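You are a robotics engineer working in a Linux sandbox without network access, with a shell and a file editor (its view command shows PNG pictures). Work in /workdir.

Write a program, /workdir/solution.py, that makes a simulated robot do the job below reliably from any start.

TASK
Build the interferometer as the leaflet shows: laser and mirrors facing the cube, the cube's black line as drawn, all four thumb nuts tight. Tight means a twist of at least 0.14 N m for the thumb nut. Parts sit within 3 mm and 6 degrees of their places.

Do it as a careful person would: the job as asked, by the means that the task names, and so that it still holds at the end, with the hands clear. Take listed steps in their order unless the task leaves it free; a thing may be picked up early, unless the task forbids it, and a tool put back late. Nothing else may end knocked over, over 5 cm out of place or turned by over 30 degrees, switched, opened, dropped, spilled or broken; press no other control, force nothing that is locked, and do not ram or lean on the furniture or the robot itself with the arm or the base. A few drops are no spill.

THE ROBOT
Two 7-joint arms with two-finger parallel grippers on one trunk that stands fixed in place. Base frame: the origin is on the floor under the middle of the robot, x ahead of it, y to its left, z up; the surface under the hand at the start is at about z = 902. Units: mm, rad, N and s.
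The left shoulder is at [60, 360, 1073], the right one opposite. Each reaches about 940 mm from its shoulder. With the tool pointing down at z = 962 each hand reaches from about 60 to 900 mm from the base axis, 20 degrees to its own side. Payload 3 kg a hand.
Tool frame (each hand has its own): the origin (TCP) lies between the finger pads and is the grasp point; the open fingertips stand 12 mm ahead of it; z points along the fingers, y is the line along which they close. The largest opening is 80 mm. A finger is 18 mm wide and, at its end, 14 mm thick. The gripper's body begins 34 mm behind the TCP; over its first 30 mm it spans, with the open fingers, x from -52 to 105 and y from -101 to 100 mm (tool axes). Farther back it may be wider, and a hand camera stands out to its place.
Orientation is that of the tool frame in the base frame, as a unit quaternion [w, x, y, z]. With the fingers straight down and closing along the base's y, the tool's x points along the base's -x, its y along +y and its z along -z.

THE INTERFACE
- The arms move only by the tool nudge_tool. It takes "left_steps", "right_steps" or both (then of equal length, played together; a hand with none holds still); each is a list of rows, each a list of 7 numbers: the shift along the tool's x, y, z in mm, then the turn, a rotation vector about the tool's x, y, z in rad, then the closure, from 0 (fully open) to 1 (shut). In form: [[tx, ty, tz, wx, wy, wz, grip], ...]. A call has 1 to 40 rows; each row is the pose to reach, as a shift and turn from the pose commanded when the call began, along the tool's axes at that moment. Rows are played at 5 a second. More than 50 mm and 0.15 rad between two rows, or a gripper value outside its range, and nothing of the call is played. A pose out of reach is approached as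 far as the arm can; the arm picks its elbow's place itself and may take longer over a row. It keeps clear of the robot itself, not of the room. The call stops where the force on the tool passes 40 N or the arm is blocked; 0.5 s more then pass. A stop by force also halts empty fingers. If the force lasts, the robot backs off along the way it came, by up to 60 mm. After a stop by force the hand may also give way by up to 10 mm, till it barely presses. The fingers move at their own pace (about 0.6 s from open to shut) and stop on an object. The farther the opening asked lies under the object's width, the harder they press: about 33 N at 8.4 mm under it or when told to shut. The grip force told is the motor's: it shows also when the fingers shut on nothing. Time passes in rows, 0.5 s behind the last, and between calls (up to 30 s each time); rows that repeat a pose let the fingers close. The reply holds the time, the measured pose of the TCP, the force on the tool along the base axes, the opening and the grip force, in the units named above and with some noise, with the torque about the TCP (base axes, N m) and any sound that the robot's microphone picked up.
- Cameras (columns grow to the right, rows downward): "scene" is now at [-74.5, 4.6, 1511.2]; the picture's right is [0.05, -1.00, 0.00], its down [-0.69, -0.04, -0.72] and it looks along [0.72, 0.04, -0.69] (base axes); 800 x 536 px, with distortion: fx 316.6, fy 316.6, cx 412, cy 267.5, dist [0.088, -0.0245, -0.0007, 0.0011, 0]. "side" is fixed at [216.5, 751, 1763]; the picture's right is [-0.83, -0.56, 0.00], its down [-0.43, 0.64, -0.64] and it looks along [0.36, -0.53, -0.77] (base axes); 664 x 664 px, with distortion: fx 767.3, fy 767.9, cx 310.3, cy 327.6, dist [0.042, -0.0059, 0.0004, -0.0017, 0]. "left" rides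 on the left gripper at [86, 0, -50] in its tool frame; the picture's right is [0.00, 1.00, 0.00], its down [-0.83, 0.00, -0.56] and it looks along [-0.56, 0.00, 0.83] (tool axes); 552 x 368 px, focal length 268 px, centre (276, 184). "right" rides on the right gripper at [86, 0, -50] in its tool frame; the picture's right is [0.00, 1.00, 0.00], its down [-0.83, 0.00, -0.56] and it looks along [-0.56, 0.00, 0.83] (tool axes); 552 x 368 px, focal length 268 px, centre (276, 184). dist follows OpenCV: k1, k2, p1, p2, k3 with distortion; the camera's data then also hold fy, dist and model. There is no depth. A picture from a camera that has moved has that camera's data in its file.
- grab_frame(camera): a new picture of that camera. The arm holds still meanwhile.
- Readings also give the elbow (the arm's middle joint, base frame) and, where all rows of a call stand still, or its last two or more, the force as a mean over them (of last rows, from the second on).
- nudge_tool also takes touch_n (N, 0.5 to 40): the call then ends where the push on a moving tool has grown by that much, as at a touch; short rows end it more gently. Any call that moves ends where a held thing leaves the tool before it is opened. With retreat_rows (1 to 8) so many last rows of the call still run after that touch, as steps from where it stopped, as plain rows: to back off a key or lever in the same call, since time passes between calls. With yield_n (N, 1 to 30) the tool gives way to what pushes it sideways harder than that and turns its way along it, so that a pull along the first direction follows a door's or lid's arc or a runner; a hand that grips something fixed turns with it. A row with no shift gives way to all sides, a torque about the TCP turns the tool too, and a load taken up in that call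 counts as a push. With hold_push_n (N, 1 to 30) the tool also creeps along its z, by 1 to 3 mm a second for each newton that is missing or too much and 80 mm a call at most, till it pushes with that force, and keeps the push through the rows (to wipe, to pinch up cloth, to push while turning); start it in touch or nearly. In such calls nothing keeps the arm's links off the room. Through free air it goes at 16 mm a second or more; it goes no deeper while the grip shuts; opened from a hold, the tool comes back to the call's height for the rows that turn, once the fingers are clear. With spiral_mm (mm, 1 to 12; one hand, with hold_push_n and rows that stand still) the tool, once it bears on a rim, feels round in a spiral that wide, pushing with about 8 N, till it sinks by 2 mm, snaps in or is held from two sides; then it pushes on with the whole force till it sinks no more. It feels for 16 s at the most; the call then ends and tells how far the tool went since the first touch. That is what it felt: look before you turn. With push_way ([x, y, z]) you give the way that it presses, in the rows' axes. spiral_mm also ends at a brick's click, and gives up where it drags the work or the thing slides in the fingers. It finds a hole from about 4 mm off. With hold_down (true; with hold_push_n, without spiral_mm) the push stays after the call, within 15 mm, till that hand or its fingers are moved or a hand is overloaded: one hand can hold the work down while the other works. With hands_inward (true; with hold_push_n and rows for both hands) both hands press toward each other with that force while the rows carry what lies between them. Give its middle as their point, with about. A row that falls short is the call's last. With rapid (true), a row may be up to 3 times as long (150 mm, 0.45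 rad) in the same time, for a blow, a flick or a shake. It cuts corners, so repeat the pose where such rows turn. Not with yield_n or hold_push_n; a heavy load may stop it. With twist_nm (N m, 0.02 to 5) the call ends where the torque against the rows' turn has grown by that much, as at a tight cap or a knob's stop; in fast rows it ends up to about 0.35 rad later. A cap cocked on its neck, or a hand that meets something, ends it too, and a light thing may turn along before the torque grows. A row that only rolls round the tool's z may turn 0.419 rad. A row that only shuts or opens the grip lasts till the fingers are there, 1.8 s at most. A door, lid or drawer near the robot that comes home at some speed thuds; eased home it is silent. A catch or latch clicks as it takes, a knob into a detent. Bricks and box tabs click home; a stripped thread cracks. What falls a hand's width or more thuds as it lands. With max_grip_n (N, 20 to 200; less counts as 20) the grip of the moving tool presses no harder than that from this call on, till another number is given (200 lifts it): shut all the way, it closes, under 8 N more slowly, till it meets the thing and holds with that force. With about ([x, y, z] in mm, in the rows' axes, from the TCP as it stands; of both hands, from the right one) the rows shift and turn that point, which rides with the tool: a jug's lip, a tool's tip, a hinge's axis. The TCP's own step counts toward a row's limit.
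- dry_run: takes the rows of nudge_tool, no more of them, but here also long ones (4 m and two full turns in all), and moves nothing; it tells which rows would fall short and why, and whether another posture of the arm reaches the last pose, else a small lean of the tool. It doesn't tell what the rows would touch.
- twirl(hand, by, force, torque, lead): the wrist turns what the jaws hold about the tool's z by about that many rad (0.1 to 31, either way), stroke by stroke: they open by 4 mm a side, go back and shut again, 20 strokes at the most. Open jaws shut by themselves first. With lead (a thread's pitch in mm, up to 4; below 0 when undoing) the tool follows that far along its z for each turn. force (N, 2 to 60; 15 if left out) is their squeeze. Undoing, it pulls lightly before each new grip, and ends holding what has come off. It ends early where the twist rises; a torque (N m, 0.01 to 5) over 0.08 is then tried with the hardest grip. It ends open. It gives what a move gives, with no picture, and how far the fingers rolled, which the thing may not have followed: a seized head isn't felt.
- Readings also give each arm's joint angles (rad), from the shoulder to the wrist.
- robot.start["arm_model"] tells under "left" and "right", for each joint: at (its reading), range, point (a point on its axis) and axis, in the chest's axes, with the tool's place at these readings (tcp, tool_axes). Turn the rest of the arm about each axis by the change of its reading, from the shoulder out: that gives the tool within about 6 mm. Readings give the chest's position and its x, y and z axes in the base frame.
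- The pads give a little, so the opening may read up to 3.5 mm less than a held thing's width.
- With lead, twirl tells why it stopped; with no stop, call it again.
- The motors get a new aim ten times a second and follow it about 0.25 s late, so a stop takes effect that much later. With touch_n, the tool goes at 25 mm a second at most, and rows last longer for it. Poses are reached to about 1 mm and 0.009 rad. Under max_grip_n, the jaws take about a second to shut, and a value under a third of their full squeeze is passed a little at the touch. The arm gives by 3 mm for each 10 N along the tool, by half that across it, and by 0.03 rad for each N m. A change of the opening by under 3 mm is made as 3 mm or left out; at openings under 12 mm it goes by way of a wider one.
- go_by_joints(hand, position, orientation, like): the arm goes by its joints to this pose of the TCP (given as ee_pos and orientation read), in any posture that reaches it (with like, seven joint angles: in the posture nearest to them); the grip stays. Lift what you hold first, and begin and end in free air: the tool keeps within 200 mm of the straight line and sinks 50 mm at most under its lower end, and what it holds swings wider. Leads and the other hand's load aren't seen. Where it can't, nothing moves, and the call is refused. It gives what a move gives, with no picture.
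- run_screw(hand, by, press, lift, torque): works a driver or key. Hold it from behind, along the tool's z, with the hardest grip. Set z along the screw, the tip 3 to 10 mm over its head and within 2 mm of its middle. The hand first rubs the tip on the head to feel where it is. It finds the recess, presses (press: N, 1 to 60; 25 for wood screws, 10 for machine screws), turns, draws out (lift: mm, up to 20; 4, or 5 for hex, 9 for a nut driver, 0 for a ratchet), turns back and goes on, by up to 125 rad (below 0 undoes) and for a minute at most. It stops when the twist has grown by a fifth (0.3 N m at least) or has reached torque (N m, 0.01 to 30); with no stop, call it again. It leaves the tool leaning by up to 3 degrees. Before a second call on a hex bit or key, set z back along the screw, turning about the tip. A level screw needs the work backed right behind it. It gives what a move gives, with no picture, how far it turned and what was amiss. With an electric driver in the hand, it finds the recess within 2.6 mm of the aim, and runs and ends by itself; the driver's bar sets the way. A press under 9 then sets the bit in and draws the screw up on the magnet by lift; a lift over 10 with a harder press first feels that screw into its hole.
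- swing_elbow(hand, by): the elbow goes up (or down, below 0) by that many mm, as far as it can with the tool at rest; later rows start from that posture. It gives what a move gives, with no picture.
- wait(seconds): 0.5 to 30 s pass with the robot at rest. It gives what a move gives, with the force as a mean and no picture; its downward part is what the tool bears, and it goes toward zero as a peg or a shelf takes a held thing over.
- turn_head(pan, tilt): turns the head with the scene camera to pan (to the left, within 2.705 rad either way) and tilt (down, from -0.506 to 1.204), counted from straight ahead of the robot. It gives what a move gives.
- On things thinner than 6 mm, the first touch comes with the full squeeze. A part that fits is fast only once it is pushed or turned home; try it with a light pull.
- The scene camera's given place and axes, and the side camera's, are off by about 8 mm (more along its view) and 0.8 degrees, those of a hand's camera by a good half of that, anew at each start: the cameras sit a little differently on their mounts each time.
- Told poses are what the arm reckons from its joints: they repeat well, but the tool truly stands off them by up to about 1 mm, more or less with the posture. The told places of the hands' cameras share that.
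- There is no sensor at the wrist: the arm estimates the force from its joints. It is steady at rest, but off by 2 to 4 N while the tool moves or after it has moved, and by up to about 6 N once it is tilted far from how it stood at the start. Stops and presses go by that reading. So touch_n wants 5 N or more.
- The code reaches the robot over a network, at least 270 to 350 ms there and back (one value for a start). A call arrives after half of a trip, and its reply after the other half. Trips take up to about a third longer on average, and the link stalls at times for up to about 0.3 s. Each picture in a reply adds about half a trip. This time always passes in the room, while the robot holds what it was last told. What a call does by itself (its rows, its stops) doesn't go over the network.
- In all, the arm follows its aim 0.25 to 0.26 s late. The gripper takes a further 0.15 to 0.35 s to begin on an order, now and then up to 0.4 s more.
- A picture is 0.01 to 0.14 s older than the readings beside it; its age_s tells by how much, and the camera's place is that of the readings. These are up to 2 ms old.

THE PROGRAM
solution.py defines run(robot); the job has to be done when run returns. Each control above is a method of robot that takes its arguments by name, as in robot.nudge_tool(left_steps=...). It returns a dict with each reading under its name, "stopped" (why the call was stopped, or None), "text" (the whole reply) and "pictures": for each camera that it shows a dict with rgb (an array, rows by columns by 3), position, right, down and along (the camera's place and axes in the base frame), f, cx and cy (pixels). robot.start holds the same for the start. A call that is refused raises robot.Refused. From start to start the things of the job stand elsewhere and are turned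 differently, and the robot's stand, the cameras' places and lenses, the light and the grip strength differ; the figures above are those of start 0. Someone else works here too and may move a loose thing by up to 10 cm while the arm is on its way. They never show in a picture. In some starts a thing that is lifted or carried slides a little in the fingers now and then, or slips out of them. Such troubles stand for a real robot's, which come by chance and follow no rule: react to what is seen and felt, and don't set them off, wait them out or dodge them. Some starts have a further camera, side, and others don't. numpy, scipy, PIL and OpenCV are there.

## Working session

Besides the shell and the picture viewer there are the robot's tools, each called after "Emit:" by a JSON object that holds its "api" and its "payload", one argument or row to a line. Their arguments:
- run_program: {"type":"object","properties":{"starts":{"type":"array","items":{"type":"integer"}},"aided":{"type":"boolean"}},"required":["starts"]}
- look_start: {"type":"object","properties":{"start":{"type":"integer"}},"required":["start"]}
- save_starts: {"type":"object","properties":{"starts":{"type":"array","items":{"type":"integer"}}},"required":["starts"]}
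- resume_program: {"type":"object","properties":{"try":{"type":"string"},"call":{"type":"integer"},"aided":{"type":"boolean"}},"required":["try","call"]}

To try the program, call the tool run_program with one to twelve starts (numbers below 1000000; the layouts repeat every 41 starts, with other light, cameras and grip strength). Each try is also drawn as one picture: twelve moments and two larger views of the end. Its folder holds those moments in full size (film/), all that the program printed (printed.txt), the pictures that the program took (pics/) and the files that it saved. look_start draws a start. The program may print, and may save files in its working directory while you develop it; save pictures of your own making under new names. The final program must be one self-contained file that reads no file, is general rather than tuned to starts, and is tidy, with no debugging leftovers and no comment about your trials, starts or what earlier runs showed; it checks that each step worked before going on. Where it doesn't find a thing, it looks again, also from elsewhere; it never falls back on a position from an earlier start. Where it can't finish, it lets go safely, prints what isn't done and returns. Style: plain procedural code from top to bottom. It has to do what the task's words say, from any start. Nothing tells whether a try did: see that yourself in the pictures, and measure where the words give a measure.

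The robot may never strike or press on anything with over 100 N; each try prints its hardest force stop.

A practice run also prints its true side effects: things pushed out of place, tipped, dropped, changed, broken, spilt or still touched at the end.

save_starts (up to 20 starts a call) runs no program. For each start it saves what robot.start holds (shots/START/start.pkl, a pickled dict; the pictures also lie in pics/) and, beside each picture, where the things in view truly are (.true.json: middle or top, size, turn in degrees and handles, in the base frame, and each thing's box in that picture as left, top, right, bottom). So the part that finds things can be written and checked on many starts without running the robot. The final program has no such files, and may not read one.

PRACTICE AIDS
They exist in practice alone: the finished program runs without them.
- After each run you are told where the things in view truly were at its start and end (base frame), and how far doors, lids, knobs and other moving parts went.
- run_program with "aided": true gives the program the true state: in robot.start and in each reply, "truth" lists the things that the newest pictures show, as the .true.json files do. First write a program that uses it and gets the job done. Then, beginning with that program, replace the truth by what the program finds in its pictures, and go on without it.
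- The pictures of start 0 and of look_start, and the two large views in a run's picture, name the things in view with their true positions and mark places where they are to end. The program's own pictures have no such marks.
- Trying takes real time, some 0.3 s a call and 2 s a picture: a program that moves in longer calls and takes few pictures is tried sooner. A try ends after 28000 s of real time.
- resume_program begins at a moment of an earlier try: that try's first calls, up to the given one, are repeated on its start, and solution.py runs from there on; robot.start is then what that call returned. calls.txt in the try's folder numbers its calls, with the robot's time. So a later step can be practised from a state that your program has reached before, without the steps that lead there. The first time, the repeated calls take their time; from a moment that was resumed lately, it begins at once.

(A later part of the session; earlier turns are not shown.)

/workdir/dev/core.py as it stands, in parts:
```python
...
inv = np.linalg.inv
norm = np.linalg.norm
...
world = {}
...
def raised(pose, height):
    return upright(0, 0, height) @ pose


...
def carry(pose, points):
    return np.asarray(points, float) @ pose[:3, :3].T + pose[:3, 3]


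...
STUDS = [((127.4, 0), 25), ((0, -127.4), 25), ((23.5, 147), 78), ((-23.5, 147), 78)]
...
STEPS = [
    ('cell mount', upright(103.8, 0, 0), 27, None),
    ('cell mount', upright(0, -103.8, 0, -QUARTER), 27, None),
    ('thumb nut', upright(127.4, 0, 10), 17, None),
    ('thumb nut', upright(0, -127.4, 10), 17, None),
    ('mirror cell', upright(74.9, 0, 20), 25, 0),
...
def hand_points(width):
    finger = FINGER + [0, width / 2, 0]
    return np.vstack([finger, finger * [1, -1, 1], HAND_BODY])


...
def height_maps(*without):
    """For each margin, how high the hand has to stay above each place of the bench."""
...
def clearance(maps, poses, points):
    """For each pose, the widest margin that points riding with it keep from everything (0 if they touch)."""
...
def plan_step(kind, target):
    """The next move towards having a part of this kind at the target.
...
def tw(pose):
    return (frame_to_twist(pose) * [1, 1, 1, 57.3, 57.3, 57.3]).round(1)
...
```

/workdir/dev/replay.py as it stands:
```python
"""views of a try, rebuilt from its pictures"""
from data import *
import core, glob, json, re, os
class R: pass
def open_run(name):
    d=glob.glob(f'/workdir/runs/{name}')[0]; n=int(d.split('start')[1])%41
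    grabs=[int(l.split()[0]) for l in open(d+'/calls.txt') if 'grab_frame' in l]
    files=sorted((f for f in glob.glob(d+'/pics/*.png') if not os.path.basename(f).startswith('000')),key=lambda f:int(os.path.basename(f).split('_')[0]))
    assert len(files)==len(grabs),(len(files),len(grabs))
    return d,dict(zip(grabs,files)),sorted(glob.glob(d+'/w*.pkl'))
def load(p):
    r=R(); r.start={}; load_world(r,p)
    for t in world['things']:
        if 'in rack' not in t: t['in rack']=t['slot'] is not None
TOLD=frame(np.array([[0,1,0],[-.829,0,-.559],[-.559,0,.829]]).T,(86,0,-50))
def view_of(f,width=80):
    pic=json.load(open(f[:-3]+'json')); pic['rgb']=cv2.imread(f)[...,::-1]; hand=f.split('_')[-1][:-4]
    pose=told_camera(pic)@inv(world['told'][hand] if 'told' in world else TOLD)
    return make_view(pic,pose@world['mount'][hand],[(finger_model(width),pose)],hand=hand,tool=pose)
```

```bash
cd /workdir; cat src/p7.py; cat dev/lg.sh; ls runs | tail -30
```

```text
# Finding the plate and the parts

def fit_plate(hand, views, guesses, rise):
    """Fit the plate's place and the hand camera's seat together, starting from each of the guessed plate poses.

    The best fit is kept if it is good. Returns the share of plate edges that it matches.
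    """
    results = [fit([(PLATE, pose, pose, spread(20, rise, .004, .05))], views, (16, 12, 8, 5, 3, 2, 2),
                   wobble=ARM_WOBBLE / 2, mount=spread(7, 7, .008, .008)) for pose in guesses]
    best = max(results, key=lambda result: result['support'][0])
    note('plate', hand, best['support'][0], tw(best['poses'][0]), np.array(sorted(r['support'][0] for r in results)))  # DEV
    if best['support'][0] > .7:
        world['plate'] = best['poses'][0]
        world['mount'][hand] = world['mount'][hand] @ best['mount']
        for view in views:
            view['camera'] = view['tool'] @ world['mount'][hand]
    return best['support'][0]


def fit_leaflet(views):
    """Find the leaflet's place. Returns the share of its edges that match."""
    shifts = grid(np.arange(-24, 49, 3.), np.arange(-72, 73, 3.), [0]).reshape(-1, 3)
    poses = [world['plate'] @ BEHIND_PLATE @ upright(0, 0, 0, yaw) for yaw in np.arange(-.12, .121, .015)]
    scores = np.array([edge_scores(LEAFLET, pose @ LEAFLET_LEAN, shifts, views) for pose in poses])
    i, j = np.unravel_index(scores.argmax(), scores.shape)
    pose = upright(*shifts[j]) @ poses[i]
    result = fit([(LEAFLET, pose @ LEAFLET_LEAN, pose, spread(4, .5, .001, .02))], views, (4, 3, 2))
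    world['leaflet'] = result['poses'][0] @ inv(LEAFLET_LEAN)
    return result['support'][0]


def log_colour(rgb):
    logs = np.log(rgb.astype(np.float32) + 4)
    return np.stack([np.log(rgb.mean(-1) + 4), logs[..., 0] - logs[..., 1], logs[..., 1] - logs[..., 2]], -1).astype(np.float32)


def table_brightness(view):
    """How bright the black table is in a picture, judged from whatever ground it shows."""
    if 'table' not in view:
        local = grid(np.arange(*WORK_AREA[:2], 9.), np.arange(*WORK_AREA[2:], 9.), [0]).reshape(-1, 3)
        local[:, 2] = ground_level(local[:, 0], local[:, 1])
        local = local[unhidden(view, carry(world['plate'], local))]
        pixel = project(view, carry(inv(view['camera']) @ world['plate'], local))
        grey = log_colour(sample(view['rgb'], pixel[None]))[0, :, 0] if len(local) else np.log([60.])
        view['table'] = np.median(grey - 1.2 * (local[:, 2] > TABLE_LEVEL)) if len(local) else grey[0]
    return view['table']


def has_colour(name, colours):
    """How well log colours (brightness counted from the table's) fit a named colour, from 0 to 1."""
    low, high = np.array(COLOURS[name]).T
    return np.clip(.5 + np.minimum(colours - low, high - colours) / [.3, .06, .08], 0, 1).min(-1)


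def colour_share(model, pose, views, others=()):
    """The share of the model's body that has its colour in the views."""
    points = grid(*np.linspace(model['corners'].min(0) + 1.5, model['corners'].max(0) - 1.5, 7).T).reshape(-1, 3)
    points = carry(pose, points[inside(model, points, -1.) & (points[:, 2] > model.get('coloured_above', 0))])
    shares = [[0.]]
    for view in views:
        pixel = project(view, carry(inv(view['camera']), points[unhidden(view, points, others)]))
        if len(pixel):
            colours = log_colour(sample(view['rgb'], pixel[None]))[0] - [table_brightness(view), 0, 0]
            shares.append(has_colour(model['colour'], colours))
    return np.concatenate(shares).mean()


def find_blobs(views, others=()):
    """Places where the ground looks covered by something unknown, the clearest first: (strength, place, colours)."""
    step = 3.
    local = grid(np.arange(*WORK_AREA[:2], step), np.arange(*WORK_AREA[2:], step), [0])[:, :, 0]
    local[..., 2] = level = ground_level(local[..., 0], local[..., 1])
    points = carry(world['plate'], local)
    patch = np.ones((3, 3), np.uint8)
    plain = cv2.dilate(level, patch, iterations=2) == cv2.erode(level, patch, iterations=2)
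    plain &= ~within(np.add(LEAFLET_AREA, [-9, 25, -6, 6]), *np.moveaxis(carry(inv(world['leaflet']), points), 2, 0)[:2])
    heat, weights, looks = np.zeros(level.shape), np.zeros(level.shape), []
    for view in views:
        shown = unhidden(view, points.reshape(-1, 3), others).reshape(level.shape)
        shown = cv2.erode(shown.astype(np.uint8), patch, iterations=2) > 0
        top = sample(cv2.GaussianBlur(view['rgb'], (0, 0), 1), project(view, carry(inv(view['camera']), points)))
        colours = log_colour(np.where(level[..., None] == MAT_LEVEL, top, cv2.medianBlur(top, 5)))
        unlike = np.zeros(level.shape)
        for ground in (TABLE_LEVEL, MAT_LEVEL, 0):
            region = shown & plain & (level == ground)
            if region.sum() < 100:
                continue
            usual = np.median(colours[region], 0)
            for tolerance in (.45, .25):
                trust = (region * np.exp(-(((colours - usual) / [tolerance, .06, .08]) ** 2).sum(2))).astype(np.float32)
                smooth = cv2.blur(np.dstack([colours * trust[..., None], trust]), (35, 35))
                usual = (smooth[..., :3] + .01 * usual) / (smooth[..., 3:] + .01)
            unlike[region] = norm((colours - usual) / [.3 if ground == MAT_LEVEL else .45, .12, .16], axis=2)[region]
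        sight = view['camera'][:3, 3] - points
        weight = shown * plain * np.exp(-(norm(sight, axis=2) / 400) ** 2) * (sight[..., 2] > .4 * norm(sight, axis=2))
        heat += weight * np.minimum(unlike, 1.5) ** 2
        weights += weight
        looks.append((weight, colours - [table_brightness(view), 0, 0]))
    heat = (weights > 0) * cv2.GaussianBlur(heat, (0, 0), 2) / (cv2.GaussianBlur(weights, (0, 0), 2) + .1)
    blobs = []
    for i, j in np.argwhere((heat == cv2.dilate(heat, np.ones((11, 11)))) & (heat > .3)):
        shares = {name: sum(weight[i, j] * has_colour(name, colours[i, j]) for weight, colours in looks) / weights[i, j]
                  for name in COLOURS}
        blobs.append((heat[i, j], points[i, j], shares))
    return sorted(blobs, key=lambda blob: -blob[0])


def edge_maps(view):
    """For eight directions, how clearly the picture has an edge across that direction near each pixel."""
    if 'edge maps' not in view:
        smooth = cv2.GaussianBlur(view['image'], (0, 0), .8)
        dx, dy = cv2.Sobel(smooth, -1, 1, 0) / 8, cv2.Sobel(smooth, -1, 0, 1) / 8
        slopes = np.array([norm(dx * np.cos(a) + dy * np.sin(a), axis=2) for a in np.arange(8) * np.pi / 8], np.float32)
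        clear = np.maximum(slopes - 1.5 * np.roll(slopes, 4, 0), 0)
        layers = [cv2.GaussianBlur(cv2.dilate(layer / (layer + 3), np.ones((3, 3))), (0, 0), 1) for layer in clear]
        view['edge maps'] = np.array([layer - .5 * cv2.blur(layer, (21, 21)) for layer in layers], np.float16)
    return view['edge maps']


def edge_scores(model, pose, shifts, views, others=()):
    """How well the model's edges meet edges in the views at each of the shifts from a pose."""
    total, count = np.zeros(len(shifts)), 20
    for view in views:
        rows = visible_edges(model, pose, view, others)
        rows = rows[::len(rows) // 80 + 1]
        to_camera = inv(view['camera'])
        normal = edge_pixels(rows, to_camera @ pose, view)[1]
        layer = np.round(np.arctan2(normal[:, 1], normal[:, 0]) * 8 / np.pi).astype(int) % 8
        pixel = project(view, carry(to_camera @ pose, rows[:, :3]) + (shifts @ to_camera[:3, :3].T)[:, None])
        column, row = [np.clip(pixel[..., k] + .5, 0, view['rgb'].shape[1 - k] - 1).astype(int) for k in (0, 1)]
        total += edge_maps(view)[layer, row, column].sum(1, dtype=float)
        count += len(rows)
    return total / count


def rests(model):
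    """The rotations in which a part can lie on flat ground, upright first."""
    if 'rests' not in model:
        hull, centre, downs = ConvexHull(model['corners']), centre_of_mass(model), [-UP]
        for *normal, offset in hull.equations:
            foot = centre - np.multiply(normal, np.dot(normal, centre) + offset)
            alike = [turn([0, 0, k * 2 * np.pi / model['turns']]) @ normal for k in range(model['turns'])]
            if (hull.equations[:, :3] @ foot + hull.equations[:, 3]).max() < 1e-6 and np.inner(alike, downs).max() < .98:
                downs.append(np.array(normal))
        model['rests'] = [turn(swing(down, -UP)) for down in downs]
    return model['rests']


def resting(model, rotation, place):
    """The pose of a turned model that stands on the ground with its middle over a place."""
    pose = frame(rotation, place - rotation @ model['middle'])
    local = carry(inv(world['plate']) @ pose, model['corners'])
    ground = ground_level(*carry(inv(world['plate']), place)[:2])
    return raised(pose, ground - local[:, 2].min())


def loose_body(model, pose, shift=4., rise=1., tilt=.04):
    middle = carry(pose, model['middle'])
    pivot = upright(middle[0], middle[1], carry(pose, model['corners'])[:, 2].min())
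    return model, pose, pivot, spread(shift, rise, tilt, .15)


def nearest_views(views, place, count=4):
    shown = [view for view in views if unhidden(view, place + grid([-15, 15], [-15, 15], [15]).reshape(-1, 3)).sum() > 2]
    return sorted(shown, key=lambda view: norm(view['camera'][:3, 3] - place))[:count]


def tumble(model, tries, views, others):
    """Let the best of the tried poses breed tipped and shifted ones, for a part that leans on something."""
    dice, shifts = np.random.default_rng(0), grid(*[np.arange(-7.5, 8, 2.5)] * 3).reshape(-1, 3)
    for width in (.3, .3, .2, .12, .07):
        tries = sorted(tries, key=lambda item: -item[0])
        parents = []
        for _, pose in tries:
            if len(parents) < 100 * width and all(norm((pose - other)[:3] * [1, 1, 1, .03]) > width for other in parents):
                parents.append(pose)
        for pose in parents * 12:
            child = pose @ frame(EYE, model['middle']) @ frame(turn(dice.normal(0, width, 3))) @ frame(EYE, -model['middle'])
            scores = edge_scores(model, child, shifts, views, others)
            tries.append((scores.max(), frame(EYE, shifts[scores.argmax()]) @ child))
    return tries


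def search(model, place, views, rotations, others=(), leaning=False):
    """The best pose of a model that rests near a place in one of the rotations. Returns its score and the pose."""
    span = 9 + .8 * model['radius']
    lifts = [0, 9, 18, 27, 36][:5 if is_taken(place + 5 * UP[None], span) else 2] if leaning else [0]
    shifts = grid(*[np.arange(-span, span + 1, 3. + leaning)] * 2, lifts).reshape(-1, 3)
    shifts = shifts[norm(shifts[:, :2], axis=1) < span]
    tries = []
    for rotation in rotations:
        period = 2 * np.pi / (model.get('turns', 1) if abs(rotation[2, 2]) > .99 else 1)
        for yaw in np.arange(0, period, min(4.5 / model['radius'], .27)):
            pose = resting(model, turn([0, 0, yaw]) @ rotation, place)
            scores = edge_scores(model, pose, shifts, views, others)
            shift = shifts[scores.argmax()]
            tries.append((scores.max(), frame(EYE, shift) @ pose if leaning else resting(model, pose[:3, :3], place + shift)))
    if leaning:
        tries = tumble(model, tries, views, others)
    best = (0., None)
    for _, pose in sorted(tries, key=lambda item: -item[0])[:3 + len(rotations)]:
        if leaning:
            result = fit([loose_body(model, pose, 4., 4., .15)], views, (9, 7, 5, 3, 2, 2), others)
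        else:
            result = fit([loose_body(model, pose)], views, (4, 3, 2), others)
        pose, in_sight = result['poses'][0], min(2 * result['seen'][0] / len(model['edges']), 1)
        score = result['support'][0] * in_sight
        if 'colour' in model:
            score *= min(.4 + colour_share(model, pose, views, others), 1) * is_possible(model, pose)
        if score > best[0]:
            best = (score, pose)
    return best


def right_way_round(model, pose, views, others, trust=0.):
    """Of the poses that give a part the same outline, the one whose marks and rims the views bear out best."""
    options = []
    for rotation in Rotation.create_group('O').as_matrix() if model.get('marked') else [EYE]:
        flip = frame(rotation, model['middle'] - rotation @ model['middle'])
        if norm(carry(flip, model['corners'])[:, None] - model['corners'], axis=2).min(1).max() < 1.5:
            evidence = .1 * (pose @ flip)[2, 2] + trust * np.allclose(rotation, EYE)
            for view in views:
                rows = visible_edges(model, pose @ flip, view, others)
                rows = rows[rows[:, 12] == FLAT]
                if len(rows):
                    offset, strength = match_edges(view, *edge_pixels(rows, inv(view['camera']) @ pose @ flip, view), rows[:, 12] == LINE, 2)
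                    evidence += (strength ** 2 / (strength ** 2 + 36) * (abs(offset) < 1.2) - .35).sum()
            options.append((evidence, pose @ flip))
    if len(options) > 1: note('  ways', trust, np.array(sorted(o[0] for o in options)).round()[-4:], [round(o[0]) for o in options if np.allclose(o[1], pose)], model['colour'])  # DEV
    return max(options, key=lambda option: option[0])[1]


def find_rack(blobs, views):
    """Look at the red and blue blobs for the rack with the cells that haven't been taken from it."""
    cells = [thing for thing in world['things'] if thing['in rack']]
    filled = make_model([RACK_BOX] + [(cell['slot'] - 4.5, cell['slot'] + 4.5, -20, 20, 20, 58) for cell in cells], spacing=3.)
    options = []
    for place in [place for _, place, shares in blobs if cells and shares['red'] + shares['blue'] > .1][:5]:
        near = nearest_views(views, place)
        score, pose = search(filled, place, near, [EYE], surroundings())
        for rack in (pose, pose @ upright(0, 0, 0, np.pi)) if score > .5 else ():
            poses = [rack @ upright(cell['slot'], 0, RACK_FLOOR) for cell in cells]
            shares = [colour_share(cell['model'], at, near, [(RACK, rack)]) for cell, at in zip(cells, poses)]
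            options.append((score + np.mean(shares), rack, poses, shares))
    score, rack, poses, shares = max(options, key=lambda option: option[0], default=(0, None, [], [0]))
    note('rack', score, np.array(shares))  # DEV
    if max(shares) > .35:
        world['rack'] = rack
        for cell, at, share in zip(cells, poses, shares):
            cell.update({'pose': at} if share > .2 else {'in rack': False})


def placed(number):
    """The thing that has been put into the place of a step, if any."""
    return next((thing for thing in world['things'] if thing['step'] == number), None)


def missing(kind):
    return [thing for thing in world['things'] if thing['kind'] == kind and thing['pose'] is None]


def is_taken(points, margin):
    """Whether a known thing stands on a good part of the points."""
    return any(inside(model, carry(inv(pose), points), margin).mean() > .15 for model, pose in solids())


def is_possible(model, pose):
    """Whether a part at this pose is on the bench, and not in the ground, behind the leaflet or in another thing."""
    points = carry(pose, filling(model)[::7])
    x, y, z = carry(inv(world['plate']), points).T
    on_bench = within(np.add(WORK_AREA, [-30, 30, -30, 30]), x, y).all() and -5 < (z - ground_level(x, y)).min() < 70
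    behind = within((3, 999, *LEAFLET_AREA[2:]), *carry(inv(world['leaflet'] @ LEAFLET_LEAN), points).T[:2])
    return bool(on_bench and behind.mean() < .1 and not is_taken(points, 0.))


def accept(guess):
    """Give the guessed pose to a missing thing of its kind, if it can be there."""
    model, pose = MODELS[guess['kind']], guess['pose']
    if missing(guess['kind']) and is_possible(model, pose):
        pose = right_way_round(model, pose, guess['views'], surroundings())
        note('  found', guess['kind'], guess['score'], tw(inv(world['plate']) @ pose))  # DEV
        keep('found', guess['views'][0], [(model, pose)])  # DEV
        missing(guess['kind'])[0].update({'pose': pose, 'in rack': False})


def forget(thing, place):
    """Give up a thing's pose. If it is a cell in the rack, the rack and the other cells in it have to be found anew too."""
    lost = [thing]
    if thing['in rack']:
        world['rack'], lost = None, [other for other in world['things'] if other['in rack']]
    for other in lost:
        other.update({'pose': None, 'held': None, 'step': None, 'sought': False, 'last place': np.r_[place[:2], world['plate'][2, 3]]})


def review(views, place):
    """Forget the loose things near a place if views that ought to show them well show nothing of them."""
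    for thing in world['things']:
        model, pose = thing['model'], thing['pose']
        if pose is not None and thing['step'] is None and norm(pose[:3, 3] - place) < 150:
            result = fit([loose_body(model, pose, 2.)], nearest_views(views, carry(pose, model['middle']) + 20 * UP), (3, 2), surroundings(thing))
            note('  review', model.get('colour'), result['support'][0], result['seen'][0])  # DEV
            if result['seen'][0] > 100 and result['support'][0] < .35:
                forget(thing, pose[:3, 3])


def search_seats(thing, views):
    """Look whether a lost thing has come to rest in its slot of the rack, or in or on a place that is meant for it."""
    model, guesses = thing['model'], []
    seats = [(world['plate'] @ place, depth, False) for number, (kind, place, depth, _) in enumerate(STEPS)
             if kind == thing['kind'] and placed(number) is None]
    if thing['slot'] is not None and world['rack'] is not None:
        seats.append((world['rack'] @ upright(thing['slot'], 0, RACK_FLOOR), 16, True))
    for seat, depth, in_rack in seats:
        if views and norm((seat[:3, 3] - thing['last place'])[:2]) < 70 and not is_taken(carry(seat, [[0, 0, 40]]), 0.):
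            base = (RACK, world['rack']) if in_rack else (PLATE, world['plate'])
            others = [other for other in solids() if other[0] is not base[0]]
            cameras = fit([(*base, base[1], FIXED)], views, (4, 3, 2), others, 2 * ARM_WOBBLE)['cameras']
            aligned = [dict(view, camera=camera) for view, camera in zip(views, cameras)]
            for height, tilt in itertools.product(np.arange(0, depth + 1, 4), (.02, .15)):
                result = fit([loose_body(model, raised(seat, height), 2., 3., tilt)], aligned, (6, 4, 3, 2), surroundings(), STEADY)
                share = colour_share(model, result['poses'][0], aligned, surroundings())
                guesses.append((result['support'][0] * min(.4 + share, 1) - .3 * tilt, result['poses'][0], aligned, in_rack))
    score, pose, aligned, in_rack = max(guesses, key=lambda guess: guess[0], default=(0, None, None, None))
    if guesses: note('  at seat', score, in_rack, tw(inv(world['plate']) @ pose))  # DEV
    if score > .62:
        thing.update({'pose': right_way_round(model, pose, aligned, surroundings()), 'in rack': in_rack})


def examine(blobs, views, manner):
    """Find the missing things that are standing, lying or leaning at the blobs. Returns the doubtful guesses, best first."""
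    if world['rack'] is None:
        find_rack(blobs, views)
    doubtful = []
    for blob in blobs:
        strength, place, shares = blob
        near, guesses = nearest_views(views, place), []
        coloured = max(shares[name] for name in ('red', 'blue', 'orange', 'brass', 'green')) > .5
        for kind, model in MODELS.items():
            likely = shares[model['colour']] > .15 or (model['colour'] in ('white', 'slate') and not coloured)
            if likely and missing(kind) and (manner == 'leaning' or not is_taken(place + 5 * UP[None], 3.)):
                score, pose = search(model, place, near, [EYE] if manner == 'standing' else rests(model), surroundings(), manner == 'leaning')
                if score:
                    guesses.append(dict(score=score + min(.15 * (strength - 1.5), .05), kind=kind, pose=pose, views=near, blob=blob))
        best = max(guesses, key=lambda guess: guess['score'], default=None)
        if best and best['score'] > (.68 if manner == 'lying' else .64):
            accept(best)
        else:
            doubtful += guesses
    return sorted(doubtful, key=lambda guess: -guess['score'])


def identify(views, place, reach):
    """Search the views round a place for lost things, which may lie any way up. Returns the doubtful guesses."""
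    blobs = sorted(find_blobs(views, surroundings()), key=lambda blob: norm(blob[1] - place) / reach - blob[0])[:12]
    doubtful = examine(blobs, views, 'lying')
    promise = [max([guess['score'] for guess in doubtful if guess['blob'] is blob], default=0) + .1 * blob[0] for blob in blobs]
    blobs = [blobs[k] for k in np.argsort(promise)[:-4:-1] if blobs[k][0] > .8] + [(1.3, place, dict.fromkeys(COLOURS, 1.))]
    return doubtful + examine(blobs, views, 'leaning')


#!/bin/bash
# the log of a try from the first step on, without the routine lines and the uneventful steps
python3 - "$1" <<'P'
import sys,re
L=open(f'/workdir/runs/{sys.argv[1]}/log.txt').read().split('\n'); L=L[next((i for i,l in enumerate(L) if l.startswith('0 ')),0):]
L=[re.sub(r'(\d)\.\d\d?(?=[ \]])|(\d)\.(?=[ \]])',lambda m:m.group(0),re.sub(' +',' ',l)).replace('slipped out of the fingers','SLIP').replace('is not where it should be','LOST') for l in L if not re.match(r'  (held|fit|target|gap|strokes|twirl the|review|ways| lower)',l)]
out=[]
for i,l in enumerate(L):
    plain=re.match(r'\d+ .* True',l) and (i+1<len(L) and re.match(r'\d+ |inspect|$',L[i+1])) and not (i and L[i-1].startswith((' found','TROU')))
    if l.startswith(' SPIRAL'): l=' SPIRAL '+l.split()[1]
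    if l.startswith('inspect') or l.startswith(' DROP') or plain or not l: continue
    l=l[:140]
    if out and re.sub(r'[\d.\- ]','',l)==re.sub(r'[\d.\- ]','',out[-1]): continue
    out.append(l)
print(*out,sep='\n')
P
023_start14
023_start23
023_start28
023_start4
023_start6
023_start8
024_start1
024_start10
024_start11
024_start12
024_start13
024_start15
024_start16
024_start17
024_start18
024_start23
024_start7
024_start9
025_start19
025_start20
025_start21
025_start22
025_start24
025_start25
025_start26
025_start27
025_start29
025_start41
025_start43
025_start44
```

```bash
cd /workdir; sed -n 95,150p runs/025_start41/log.txt | cut -c1-330; cat runs/025_start41/printed.txt | tail -20; echo; grep -n "SPIRAL" runs/02[45]_*/log.txt | cut -c1-260
```

```text
5 mirror cell right True 0.43 9.0 [ 0.  0. 43.] tilts [1. 0.]  
  fit 47 0.87 86.0 [-1.3 -0.5  0.4 -1.1  1.  -0.6]
  fit 48 0.88 164.0 [ 0.2 -0.5  0.2 -0.4  0.1  0.8]
  held 8.7 0.87 56.0 [-0.2  0.2 -0.  -0.1  0.3  0.1]
  held 8.7 0.94 74.0 [-0.3 -0.  -0.1 -0.  -0.5 -0. ]
  held 8.7 0.94 74.0 [-0.1  0.  -0.  -0.  -0.1  0. ]
  target 50 1.0 424.0 [-0.22  0.64 -0.07] [-0.5 -0.5  0.   0.   0.1  0.3]
  gap 0.52 [2.0, -0.1, 1.1]
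  fit 51 0.95 78.0 [-0.  -1.4  0.2 -0.5 -0.3 -0.7]
  ways 8.0 [-0. -0.  0.  8.] [8] red
6 prism table left True 2.12 33.0 [  0.   -26.83  18.38] tilts [37. 37.]  
  fit 52 0.76 200.0 [-0.4  0.4  0.2 -0.  -0.1 -0.2]
  fit 53 0.8 440.0 [-0.1 -0.  -1.1 -0.2  0.4  0.1]
  held 33.0 0.78 230.0 [-0.  -0.1 -0.1  0.2  0.1 -0.1]
TROUBLE (6,): the prism table slipped out of the fingers 438 [-51.6  40.4  75.7] [ -79.8 -391.4  318.4]
  at seat 0.12 False [ 0.4 -0.8  1.6  0.6  0.1 91.6]
  found prism table 0.78 [-19.6  40.   14.5  78.6 -60.8  79.9]
6 prism table right False 2.95 54.0 [-6.61  0.   13.11] tilts [9. 7.]  
  fit 56 0.86 247.0 [-0.9 -0.4 -1.3  0.   1.   0.5]
  fit 57 0.88 474.0 [-0.8  0.1  0.  -0.   0.5 -0.1]
  held 53.9 0.85 230.0 [-0.   0.1 -0.   0.1 -0.   0.1]
TROUBLE (6,): the prism table slipped out of the fingers 460 [-79.8 464.2 320. ] [-68.   -5.7  63.2]
  at seat 0.1 False [-0.4 -0.2  0.3 -0.1  0.1 90.2]
  found prism table 0.93 [-53.9  30.1  15.8  81.3 -60.7  80.8]
6 prism table left False 2.97 54.0 [-7.8  0.  13.5] tilts [0. 0.]  
  fit 60 0.88 143.0 [ 1.5 -0.9  1.6 -0.1 -1.1 -0.1]
  fit 61 0.75 284.0 [-0.3  0.1  0.  -0.1 -0.1  0.4]
  held 53.9 0.7 119.0 [-0.1  0.1 -0.1 -0.3 -0.1  0.1]
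   lower stopped in row 20 (left hand): the force on the tool changed by as much as was asked; the commanded pose now lies on the row's line, as far along as the tool got 2.82 [-1.7, 1.4, -0.1]
  fit 63 0.89 172.0 [ 0.7 -0.4 -0.6 -0.7 -1.2 -0.2]
6 prism table right True 2.39 54.0 [16.88  0.   21.08] tilts [36. 53.]  
  fit 64 0.9 273.0 [ 0.   0.5 -1.2 -0.1 -1.5  0.1]
  fit 65 0.89 501.0 [ 0.1 -0.2  0.2 -0.1  0.7 -0.1]
  held 53.9 0.86 220.0 [-0.1  0.1  0.  -0.1  0.2 -0. ]
  held 53.9 0.89 220.0 [-0.  -0.   0.1 -0.2 -0.1  0.1]
  held 53.9 0.83 220.0 [ 0.   0.  -0.   0.2  0.1 -0. ]
  target 67 0.92 301.0 [ 0.09  0.56 -0.26] [-0. -0.  0. -0. -0.  0.]
   lower stopped in row 7 (right hand): the force on the tool changed by as much as was asked; the commanded pose now lies on the row's line, as far along as the tool got 9.44 [-1.6, -0.2, 3.5]
  SPIRAL 6.44 stopped in row 2 (right hand): the force on the tool passed its limit at 40 N (the readings are from after the stop); the commanded pose is now the measured one 6]
stops so far: 1, the hardest at 40 N
stopped in row 2 (right hand): the force on the tool passed its limit at 40 N (the readings are from after the stop); the commanded pose is now the measured one [ 0.5   0.4  -0.65] [-0.2  0.4  7.1 -0.4 -0.7  0.2]
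   lower stopped in row 1 (right hand): the force on the tool changed by as much as was asked; the commanded pose now lies on the row's line, as far along as the tool got 8.74 [-0.7, 0.7, 0.6]
  gap 5.74 [-0.7, 0.7, 0.6]
TROUBLE (6,): the right hand did not arrive (stopped in row 1 (right hand): the force on the tool passed its limit at 40 N (the readings are from after the stop); the commanded pose is now the measured one) 524 [-80.8 464.3 320.8] [-1.  18.9 32.8]
   lower stopped in row 19 (right hand): the force on the tool changed by as much as was asked; the commanded pose now lies on the row's line, as far along as the tool got 3.94 [-0.5, 0.7, 1.8]
  fit 68 0.64 210.0 [-1.7  1.  -0.5 -1.1 -0.1 -1. ]
6 prism table right True 2.2 33.0 [  0.   -26.83  18.38] tilts [39. 37.]  
  fit 69 0.87 214.0 [ 2.9  0.1  0.5  0.2  0.1 -0.1]
  fit 70 0.91 429.0 [ 0.2 -0.4 -0.3 -1.  -0.6  0. ]
  held 33.0 0.91 223.0 [-0.1  0.1 -0.  -0.1  0.2  0. ]
  held 33.0 0.89 223.0 [-0.2 -0.1  0.2 -0.1 -0.4  0.1]
  held 33.0 0.9 223.0 [-0.   0.   0.  -0.   0.1 -0.1]
  target 72 0.96 197.0 [-0.06  0.52 -0.95] [ 0.  0.  0. -0.  0.  0.]
   lower stopped in row 11 (right hand): the force on the tool changed by as much as was asked; the commanded pose now lies on the row's line, as far along as the tool got 3.36 [2.8, -0.6, 1.6]
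  gap 0.36 [2.8, -0.6, 1.6]
  fit 73 0.87 214.0 [ 0.3 -0.1  0.5  0.3 -0.5 -0. ]
Trouble: the cell mount is not where it should be.
Trouble: the nut is not tight yet.
Trouble: the prism table slipped out of the fingers.
Trouble: the prism table slipped out of the fingers.
Trouble: the right hand did not arrive (stopped in row 1 (right hand): the force on the tool passed its limit at 40 N (the readings are from after the stop); the commanded pose is now the measured one).
The interferometer is built.

runs/024_start10/log.txt:75:  SPIRAL 22.44 stopped in row 2 (right hand): it sank and bears again, or is held from two sides; the commanded pose is now the measured one 98]
runs/024_start11/log.txt:118:  SPIRAL 19.74 stopped in row 2 (right hand): it sank and bears again, or is held from two sides; the commanded pose is now the measured one ]
runs/024_start13/log.txt:85:  SPIRAL 21.41 stopped in row 2 (right hand): it sank and bears again, or is held from two sides; the commanded pose is now the measured one 5]
runs/024_start13/log.txt:98:  SPIRAL 23.87 stopped in row 2 (right hand): it sank and bears again, or is held from two sides; the commanded pose is now the measured one 5]
runs/024_start13/log.txt:174:  SPIRAL 15.68 stopped in row 2 (left hand): it sank and bears again, or is held from two sides; the commanded pose is now the measured one 5]
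runs/024_start15/log.txt:82:  SPIRAL 19.23 None 4] [-0.37  0.01  2.08] [ 0.2 -0.1 17.1 -0.5 -0.   0.8]
runs/024_start15/log.txt:97:  SPIRAL 20.93 stopped in row 2 (right hand): it sank and bears again, or is held from two sides; the commanded pose is now the measured one 4]
runs/024_start15/log.txt:118:  SPIRAL 21.13 stopped in row 2 (right hand): it sank and bears again, or is held from two sides; the commanded pose is now the measured one 4]
runs/024_start16/log.txt:84:  SPIRAL 22.4 stopped in row 2 (right hand): it sank and bears again, or is held from two sides; the commanded pose is now the measured one 37]
runs/024_start17/log.txt:150:  SPIRAL 16.12 stopped in row 2 (left hand): it sank and bears again, or is held from two sides; the commanded pose is now the measured one 8]
runs/024_start17/log.txt:167:  SPIRAL 16.09 stopped in row 2 (right hand): it sank and bears again, or is held from two sides; the commanded pose is now the measured one 8]
runs/024_start18/log.txt:121:  SPIRAL 3.19 stopped in row 2 (left hand): it sank and bears again, or is held from two sides; the commanded pose is now the measured one 6]
runs/024_start18/log.txt:147:  SPIRAL 29.18 None 6] [-2.6   0.69 30.28] [ 2.5  0.5 -0.9 -0.4  0.3  0.2]
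runs/024_start18/log.txt:199:  SPIRAL 15.07 stopped in row 2 (right hand): it sank and bears again, or is held from two sides; the commanded pose is now the measured one 6]
runs/024_start23/log.txt:205:  SPIRAL 15.72 stopped in row 2 (left hand): it sank and bears again, or is held from two sides; the commanded pose is now the measured one 3]
runs/024_start7/log.txt:74:  SPIRAL 24.18 stopped in row 2 (right hand): it sank and bears again, or is held from two sides; the commanded pose is now the measured one 5]
runs/024_start7/log.txt:95:  SPIRAL 23.14 stopped in row 2 (right hand): it sank and bears again, or is held from two sides; the commanded pose is now the measured one 5]
runs/024_start7/log.txt:172:  SPIRAL 14.1 stopped in row 2 (right hand): it sank and bears again, or is held from two sides; the commanded pose is now the measured one 5]
runs/025_start19/log.txt:87:  SPIRAL 22.58 stopped in row 2 (right hand): it sank and bears again, or is held from two sides; the commanded pose is now the measured one 4]
runs/025_start21/log.txt:100:  SPIRAL 24.82 stopped in row 2 (right hand): it sank and bears again, or is held from two sides; the commanded pose is now the measured one 1]
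runs/025_start21/log.txt:198:  SPIRAL 25.59 stopped in row 2 (right hand): it sank and bears again, or is held from two sides; the commanded pose is now the measured one 1]
runs/025_start22/log.txt:208:  SPIRAL 22.67 stopped in row 2 (right hand): it sank and bears again, or is held from two sides; the commanded pose is now the measured one 9]
runs/025_start24/log.txt:60:  SPIRAL 15.34 stopped in row 2 (right hand): it sank and bears again, or is held from two sides; the commanded pose is now the measured one 3]
runs/025_start27/log.txt:34:  SPIRAL 9.82 None 6]
runs/025_start27/log.txt:47:  SPIRAL 7.8 stopped in row 2 (left hand): it sank and bears again, or is held from two sides; the commanded pose is now the measured one 6]
runs/025_start29/log.txt:165:  SPIRAL 15.99 stopped in row 2 (left hand): it sank and bears again, or is held from two sides; the commanded pose is now the measured one ]
runs/025_start41/log.txt:52:  SPIRAL 15.13 stopped in row 2 (right hand): it sank and bears again, or is held from two sides; the commanded pose is now the measured one 6]
runs/025_start41/log.txt:133:  SPIRAL 6.44 stopped in row 2 (right hand): the force on the tool passed its limit at 40 N (the readings are from after the stop); the commanded pose is now the measured one 6]
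runs/025_start41/log.txt:177:  SPIRAL 30.33 None 6]
runs/025_start41/log.txt:254:  SPIRAL 25.12 stopped in row 2 (right hand): it sank and bears again, or is held from two sides; the commanded pose is now the measured one 6]
runs/025_start43/log.txt:51:  SPIRAL 15.28 stopped in row 2 (right hand): it sank and bears again, or is held from two sides; the commanded pose is now the measured one 63]
runs/025_start43/log.txt:92:  SPIRAL 24.72 stopped in row 2 (right hand): it sank and bears again, or is held from two sides; the commanded pose is now the measured one 63]
runs/025_start44/log.txt:60:  SPIRAL 15.61 stopped in row 2 (right hand): it sank and bears again, or is held from two sides; the commanded pose is now the measured one ]
```

```bash
cd /workdir; ls runs/025_start41 | head -20; sed -n 512,532p runs/025_start41/calls.txt | cut -c1-420; ls runs/025_start41 | grep -E "k06[4-9]"
```

```text
calls.txt
film
film.png
k001_found.jpg
k002_found.jpg
k003_found.jpg
k004_found.jpg
k005_found.jpg
k006_found.jpg
k007_found.jpg
k008_found.jpg
k009_found.jpg
k010_found.jpg
k011_found.jpg
k012_found.jpg
k013_found.jpg
k014_fit.jpg
k015_fit.jpg
k016_held.jpg
k017_above.jpg
512 1468.0 s nudge_tool
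513 1469.4 s nudge_tool
514 1470.9 s nudge_tool
515 1472.4 s nudge_tool
516 1473.9 s nudge_tool
517 1475.4 s nudge_tool
518 1476.9 s nudge_tool
519 1478.3 s nudge_tool
520 1479.7 s nudge_tool
521 1482.4 s nudge_tool
522 1483.9 s nudge_tool
523 1486.0 s nudge_tool
524 1487.0 s nudge_tool
525 1489.2 s nudge_tool
526 1494.5 s nudge_tool
527 1499.5 s nudge_tool
528 1501.4 s nudge_tool
529 1503.3 s nudge_tool
530 1504.7 s nudge_tool
531 1505.1 s grab_frame
532 1507.1 s nudge_tool
k064_fit.jpg
k065_fit.jpg
k066_held.jpg
k067_above.jpg
k068_fit.jpg
k069_fit.jpg
```

View /workdir/runs/025_start41/k067_above.jpg

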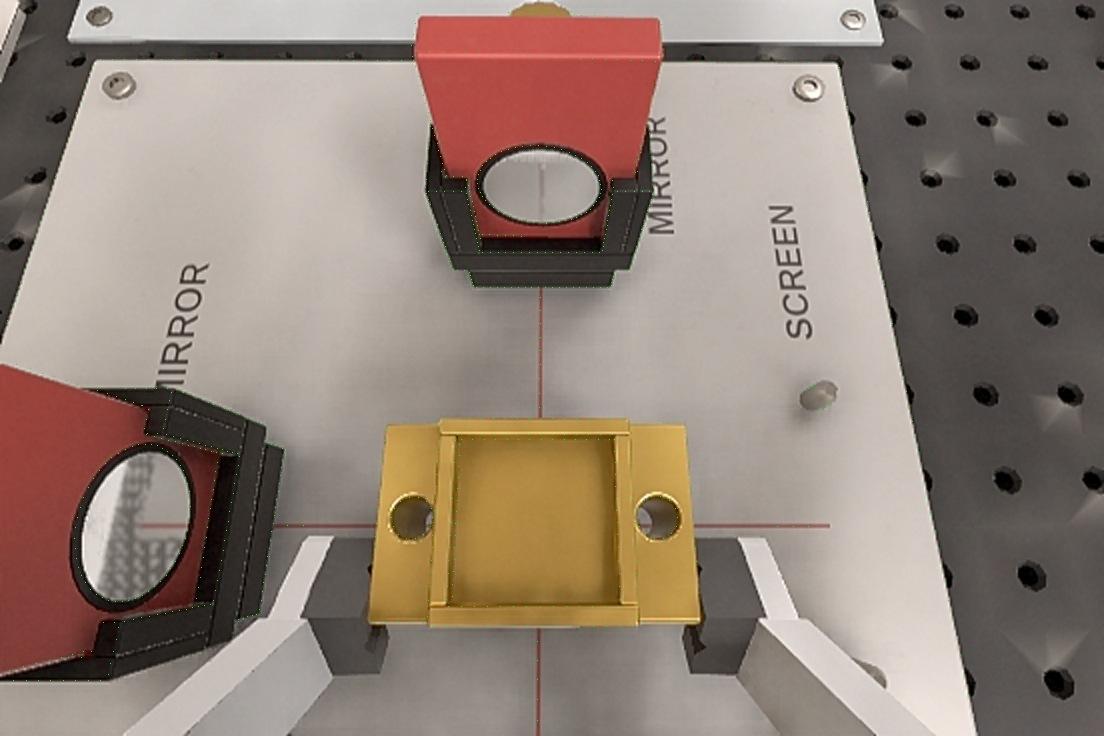

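```bash
mkdir -p /tmp/w; cd /tmp/w; ls /workdir/runs/025_start41/*.pkl | sed -n 8,20p; cat /workdir/dev/t18.py; cat /workdir/dev/edit.py
```

```text
/workdir/runs/025_start41/w0336_3.pkl
/workdir/runs/025_start41/w0367_4.pkl
/workdir/runs/025_start41/w0404_5.pkl
/workdir/runs/025_start41/w0426_6.pkl
/workdir/runs/025_start41/w0441_6.pkl
/workdir/runs/025_start41/w0463_6.pkl
/workdir/runs/025_start41/w0488_6.pkl
/workdir/runs/025_start41/w0532_6.pkl
/workdir/runs/025_start41/w0554_7.pkl
/workdir/runs/025_start41/w0578_8.pkl
/workdir/runs/025_start41/w0610_9.pkl
/workdir/runs/025_start41/w0635_10.pkl
/workdir/runs/025_start41/w0656_11.pkl
"""plan from a saved world"""
from replay import *
import sys,time
load(sys.argv[1]); number=int(sys.argv[1].split('_')[-1][:-4])
for t in world['things']: t.setdefault('in rack',t['slot'] is not None)
world['failures']={h:[] for h in HANDS}
kind,place,*_=STEPS[number]
print(tw(inv(world['plate'])@world['leaflet']))
for attempt in range(4):
    t0=time.time(); plan=plan_step(kind,world['plate']@place); H=plan['hold']
    print(round(time.time()-t0),plan['thing']['kind'],plan['hand'],plan['final'],round(plan['cost'],2),'w',plan['width'],'skew',plan['skew'],tw(H),np.degrees([np.arccos(-(plan[k]@H)[2,2]) for k in('start','end')]),tw(inv(world['plate'])@plan['start']),tw(inv(world['plate'])@plan['end']), clearance(height_maps(plan['thing']),plan['start']@H,hand_points(min(plan['width']+14,80))),posture(plan['hand'],plan['start']@H))
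    plan['thing']['pose']=plan['end']
    if plan['final']: break
import re
def sub(p, a, b):
    p='/workdir/src/'+p+'.py'; s=open(p).read(); assert s.count(a)==1, (p, a, s.count(a)); open(p,'w').write(s.replace(a,b))
def swap(p, name, new):
    p='/workdir/src/'+p+'.py'; s=open(p).read()
    i=s.index('\ndef %s('%name)+1; j=re.search(r'\n\n\n(?=\S)|\n*\Z', s[i:]).start()+i
    open(p,'w').write(s[:i]+new.strip('\n')+s[j:])
```

```bash
cd /tmp/w; cat /workdir/dev/replay.py; cat > /workdir/dev/t30.py <<'E'
from replay import *
import sys
load('/workdir/runs/025_start41/w0488_6.pkl')
kind,place,*_=STEPS[6]
plan=plan_step(kind,world['plate']@place); H=plan['hold']
T=plan['end']@H
print(plan['hand'],plan['cost'],tw(inv(world['plate'])@T), clearance(height_maps(plan['thing']),T,hand_points(plan['width']+8)))
for (x,y),top in STUDS:
    print((x,y), carry(inv(raised(T,6.44))@world['plate'],[x,y,top+2]).round(1))
for t in world['things']:
    if t['pose'] is not None and t is not plan['thing']:
        c=carry(inv(raised(T,6.44))@t['pose'],t['model']['corners'])
        c=c[(c[:,2]<0)]
        if len(c):
            k=norm(c[:,:2],axis=1).argmin(); print(t['kind'],t['step'],c[k].round(0))
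E
python3 /workdir/dev/t30.py
```

```text
"""views of a try, rebuilt from its pictures"""
from data import *
import core, glob, json, re, os
class R: pass
def open_run(name):
    d=glob.glob(f'/workdir/runs/{name}')[0]; n=int(d.split('start')[1])%41
    grabs=[int(l.split()[0]) for l in open(d+'/calls.txt') if 'grab_frame' in l]
    files=sorted((f for f in glob.glob(d+'/pics/*.png') if not os.path.basename(f).startswith('000')),key=lambda f:int(os.path.basename(f).split('_')[0]))
    assert len(files)==len(grabs),(len(files),len(grabs))
    return d,dict(zip(grabs,files)),sorted(glob.glob(d+'/w*.pkl'))
def load(p):
    r=R(); r.start={}; load_world(r,p)
    for t in world['things']:
        if 'in rack' not in t: t['in rack']=t['slot'] is not None
TOLD=frame(np.array([[0,1,0],[-.829,0,-.559],[-.559,0,.829]]).T,(86,0,-50))
def view_of(f,width=80):
    pic=json.load(open(f[:-3]+'json')); pic['rgb']=cv2.imread(f)[...,::-1]; hand=f.split('_')[-1][:-4]
    pose=told_camera(pic)@inv(world['told'][hand] if 'told' in world else TOLD)
    return make_view(pic,pose@world['mount'][hand],[(finger_model(width),pose)],hand=hand,tool=pose)
right 2.392480042842516 [  0.   16.9  21.1  95.9 -95.9  47.3] [8.]
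(127.4, 0) [   9.9 -127.4   13.7]
(0, -127.4) [ 87.4  -0.  114.8]
(23.5, 147) [ -37.6  -23.5 -135.2]
(-23.5, 147) [ -37.6   23.5 -135.2]
cell mount 0 [ 10. -66. -16.]
mirror cell 4 [ 35. -70. -31.]
splitter cube None [-74. 158. -73.]
laser riser None [-275. -140. -339.]
laser head None [-190.  -54. -230.]
clamp bridge None [-138.   41. -177.]
lens holder None [-256.  193. -342.]
viewing screen None [-246.  -33. -370.]
```

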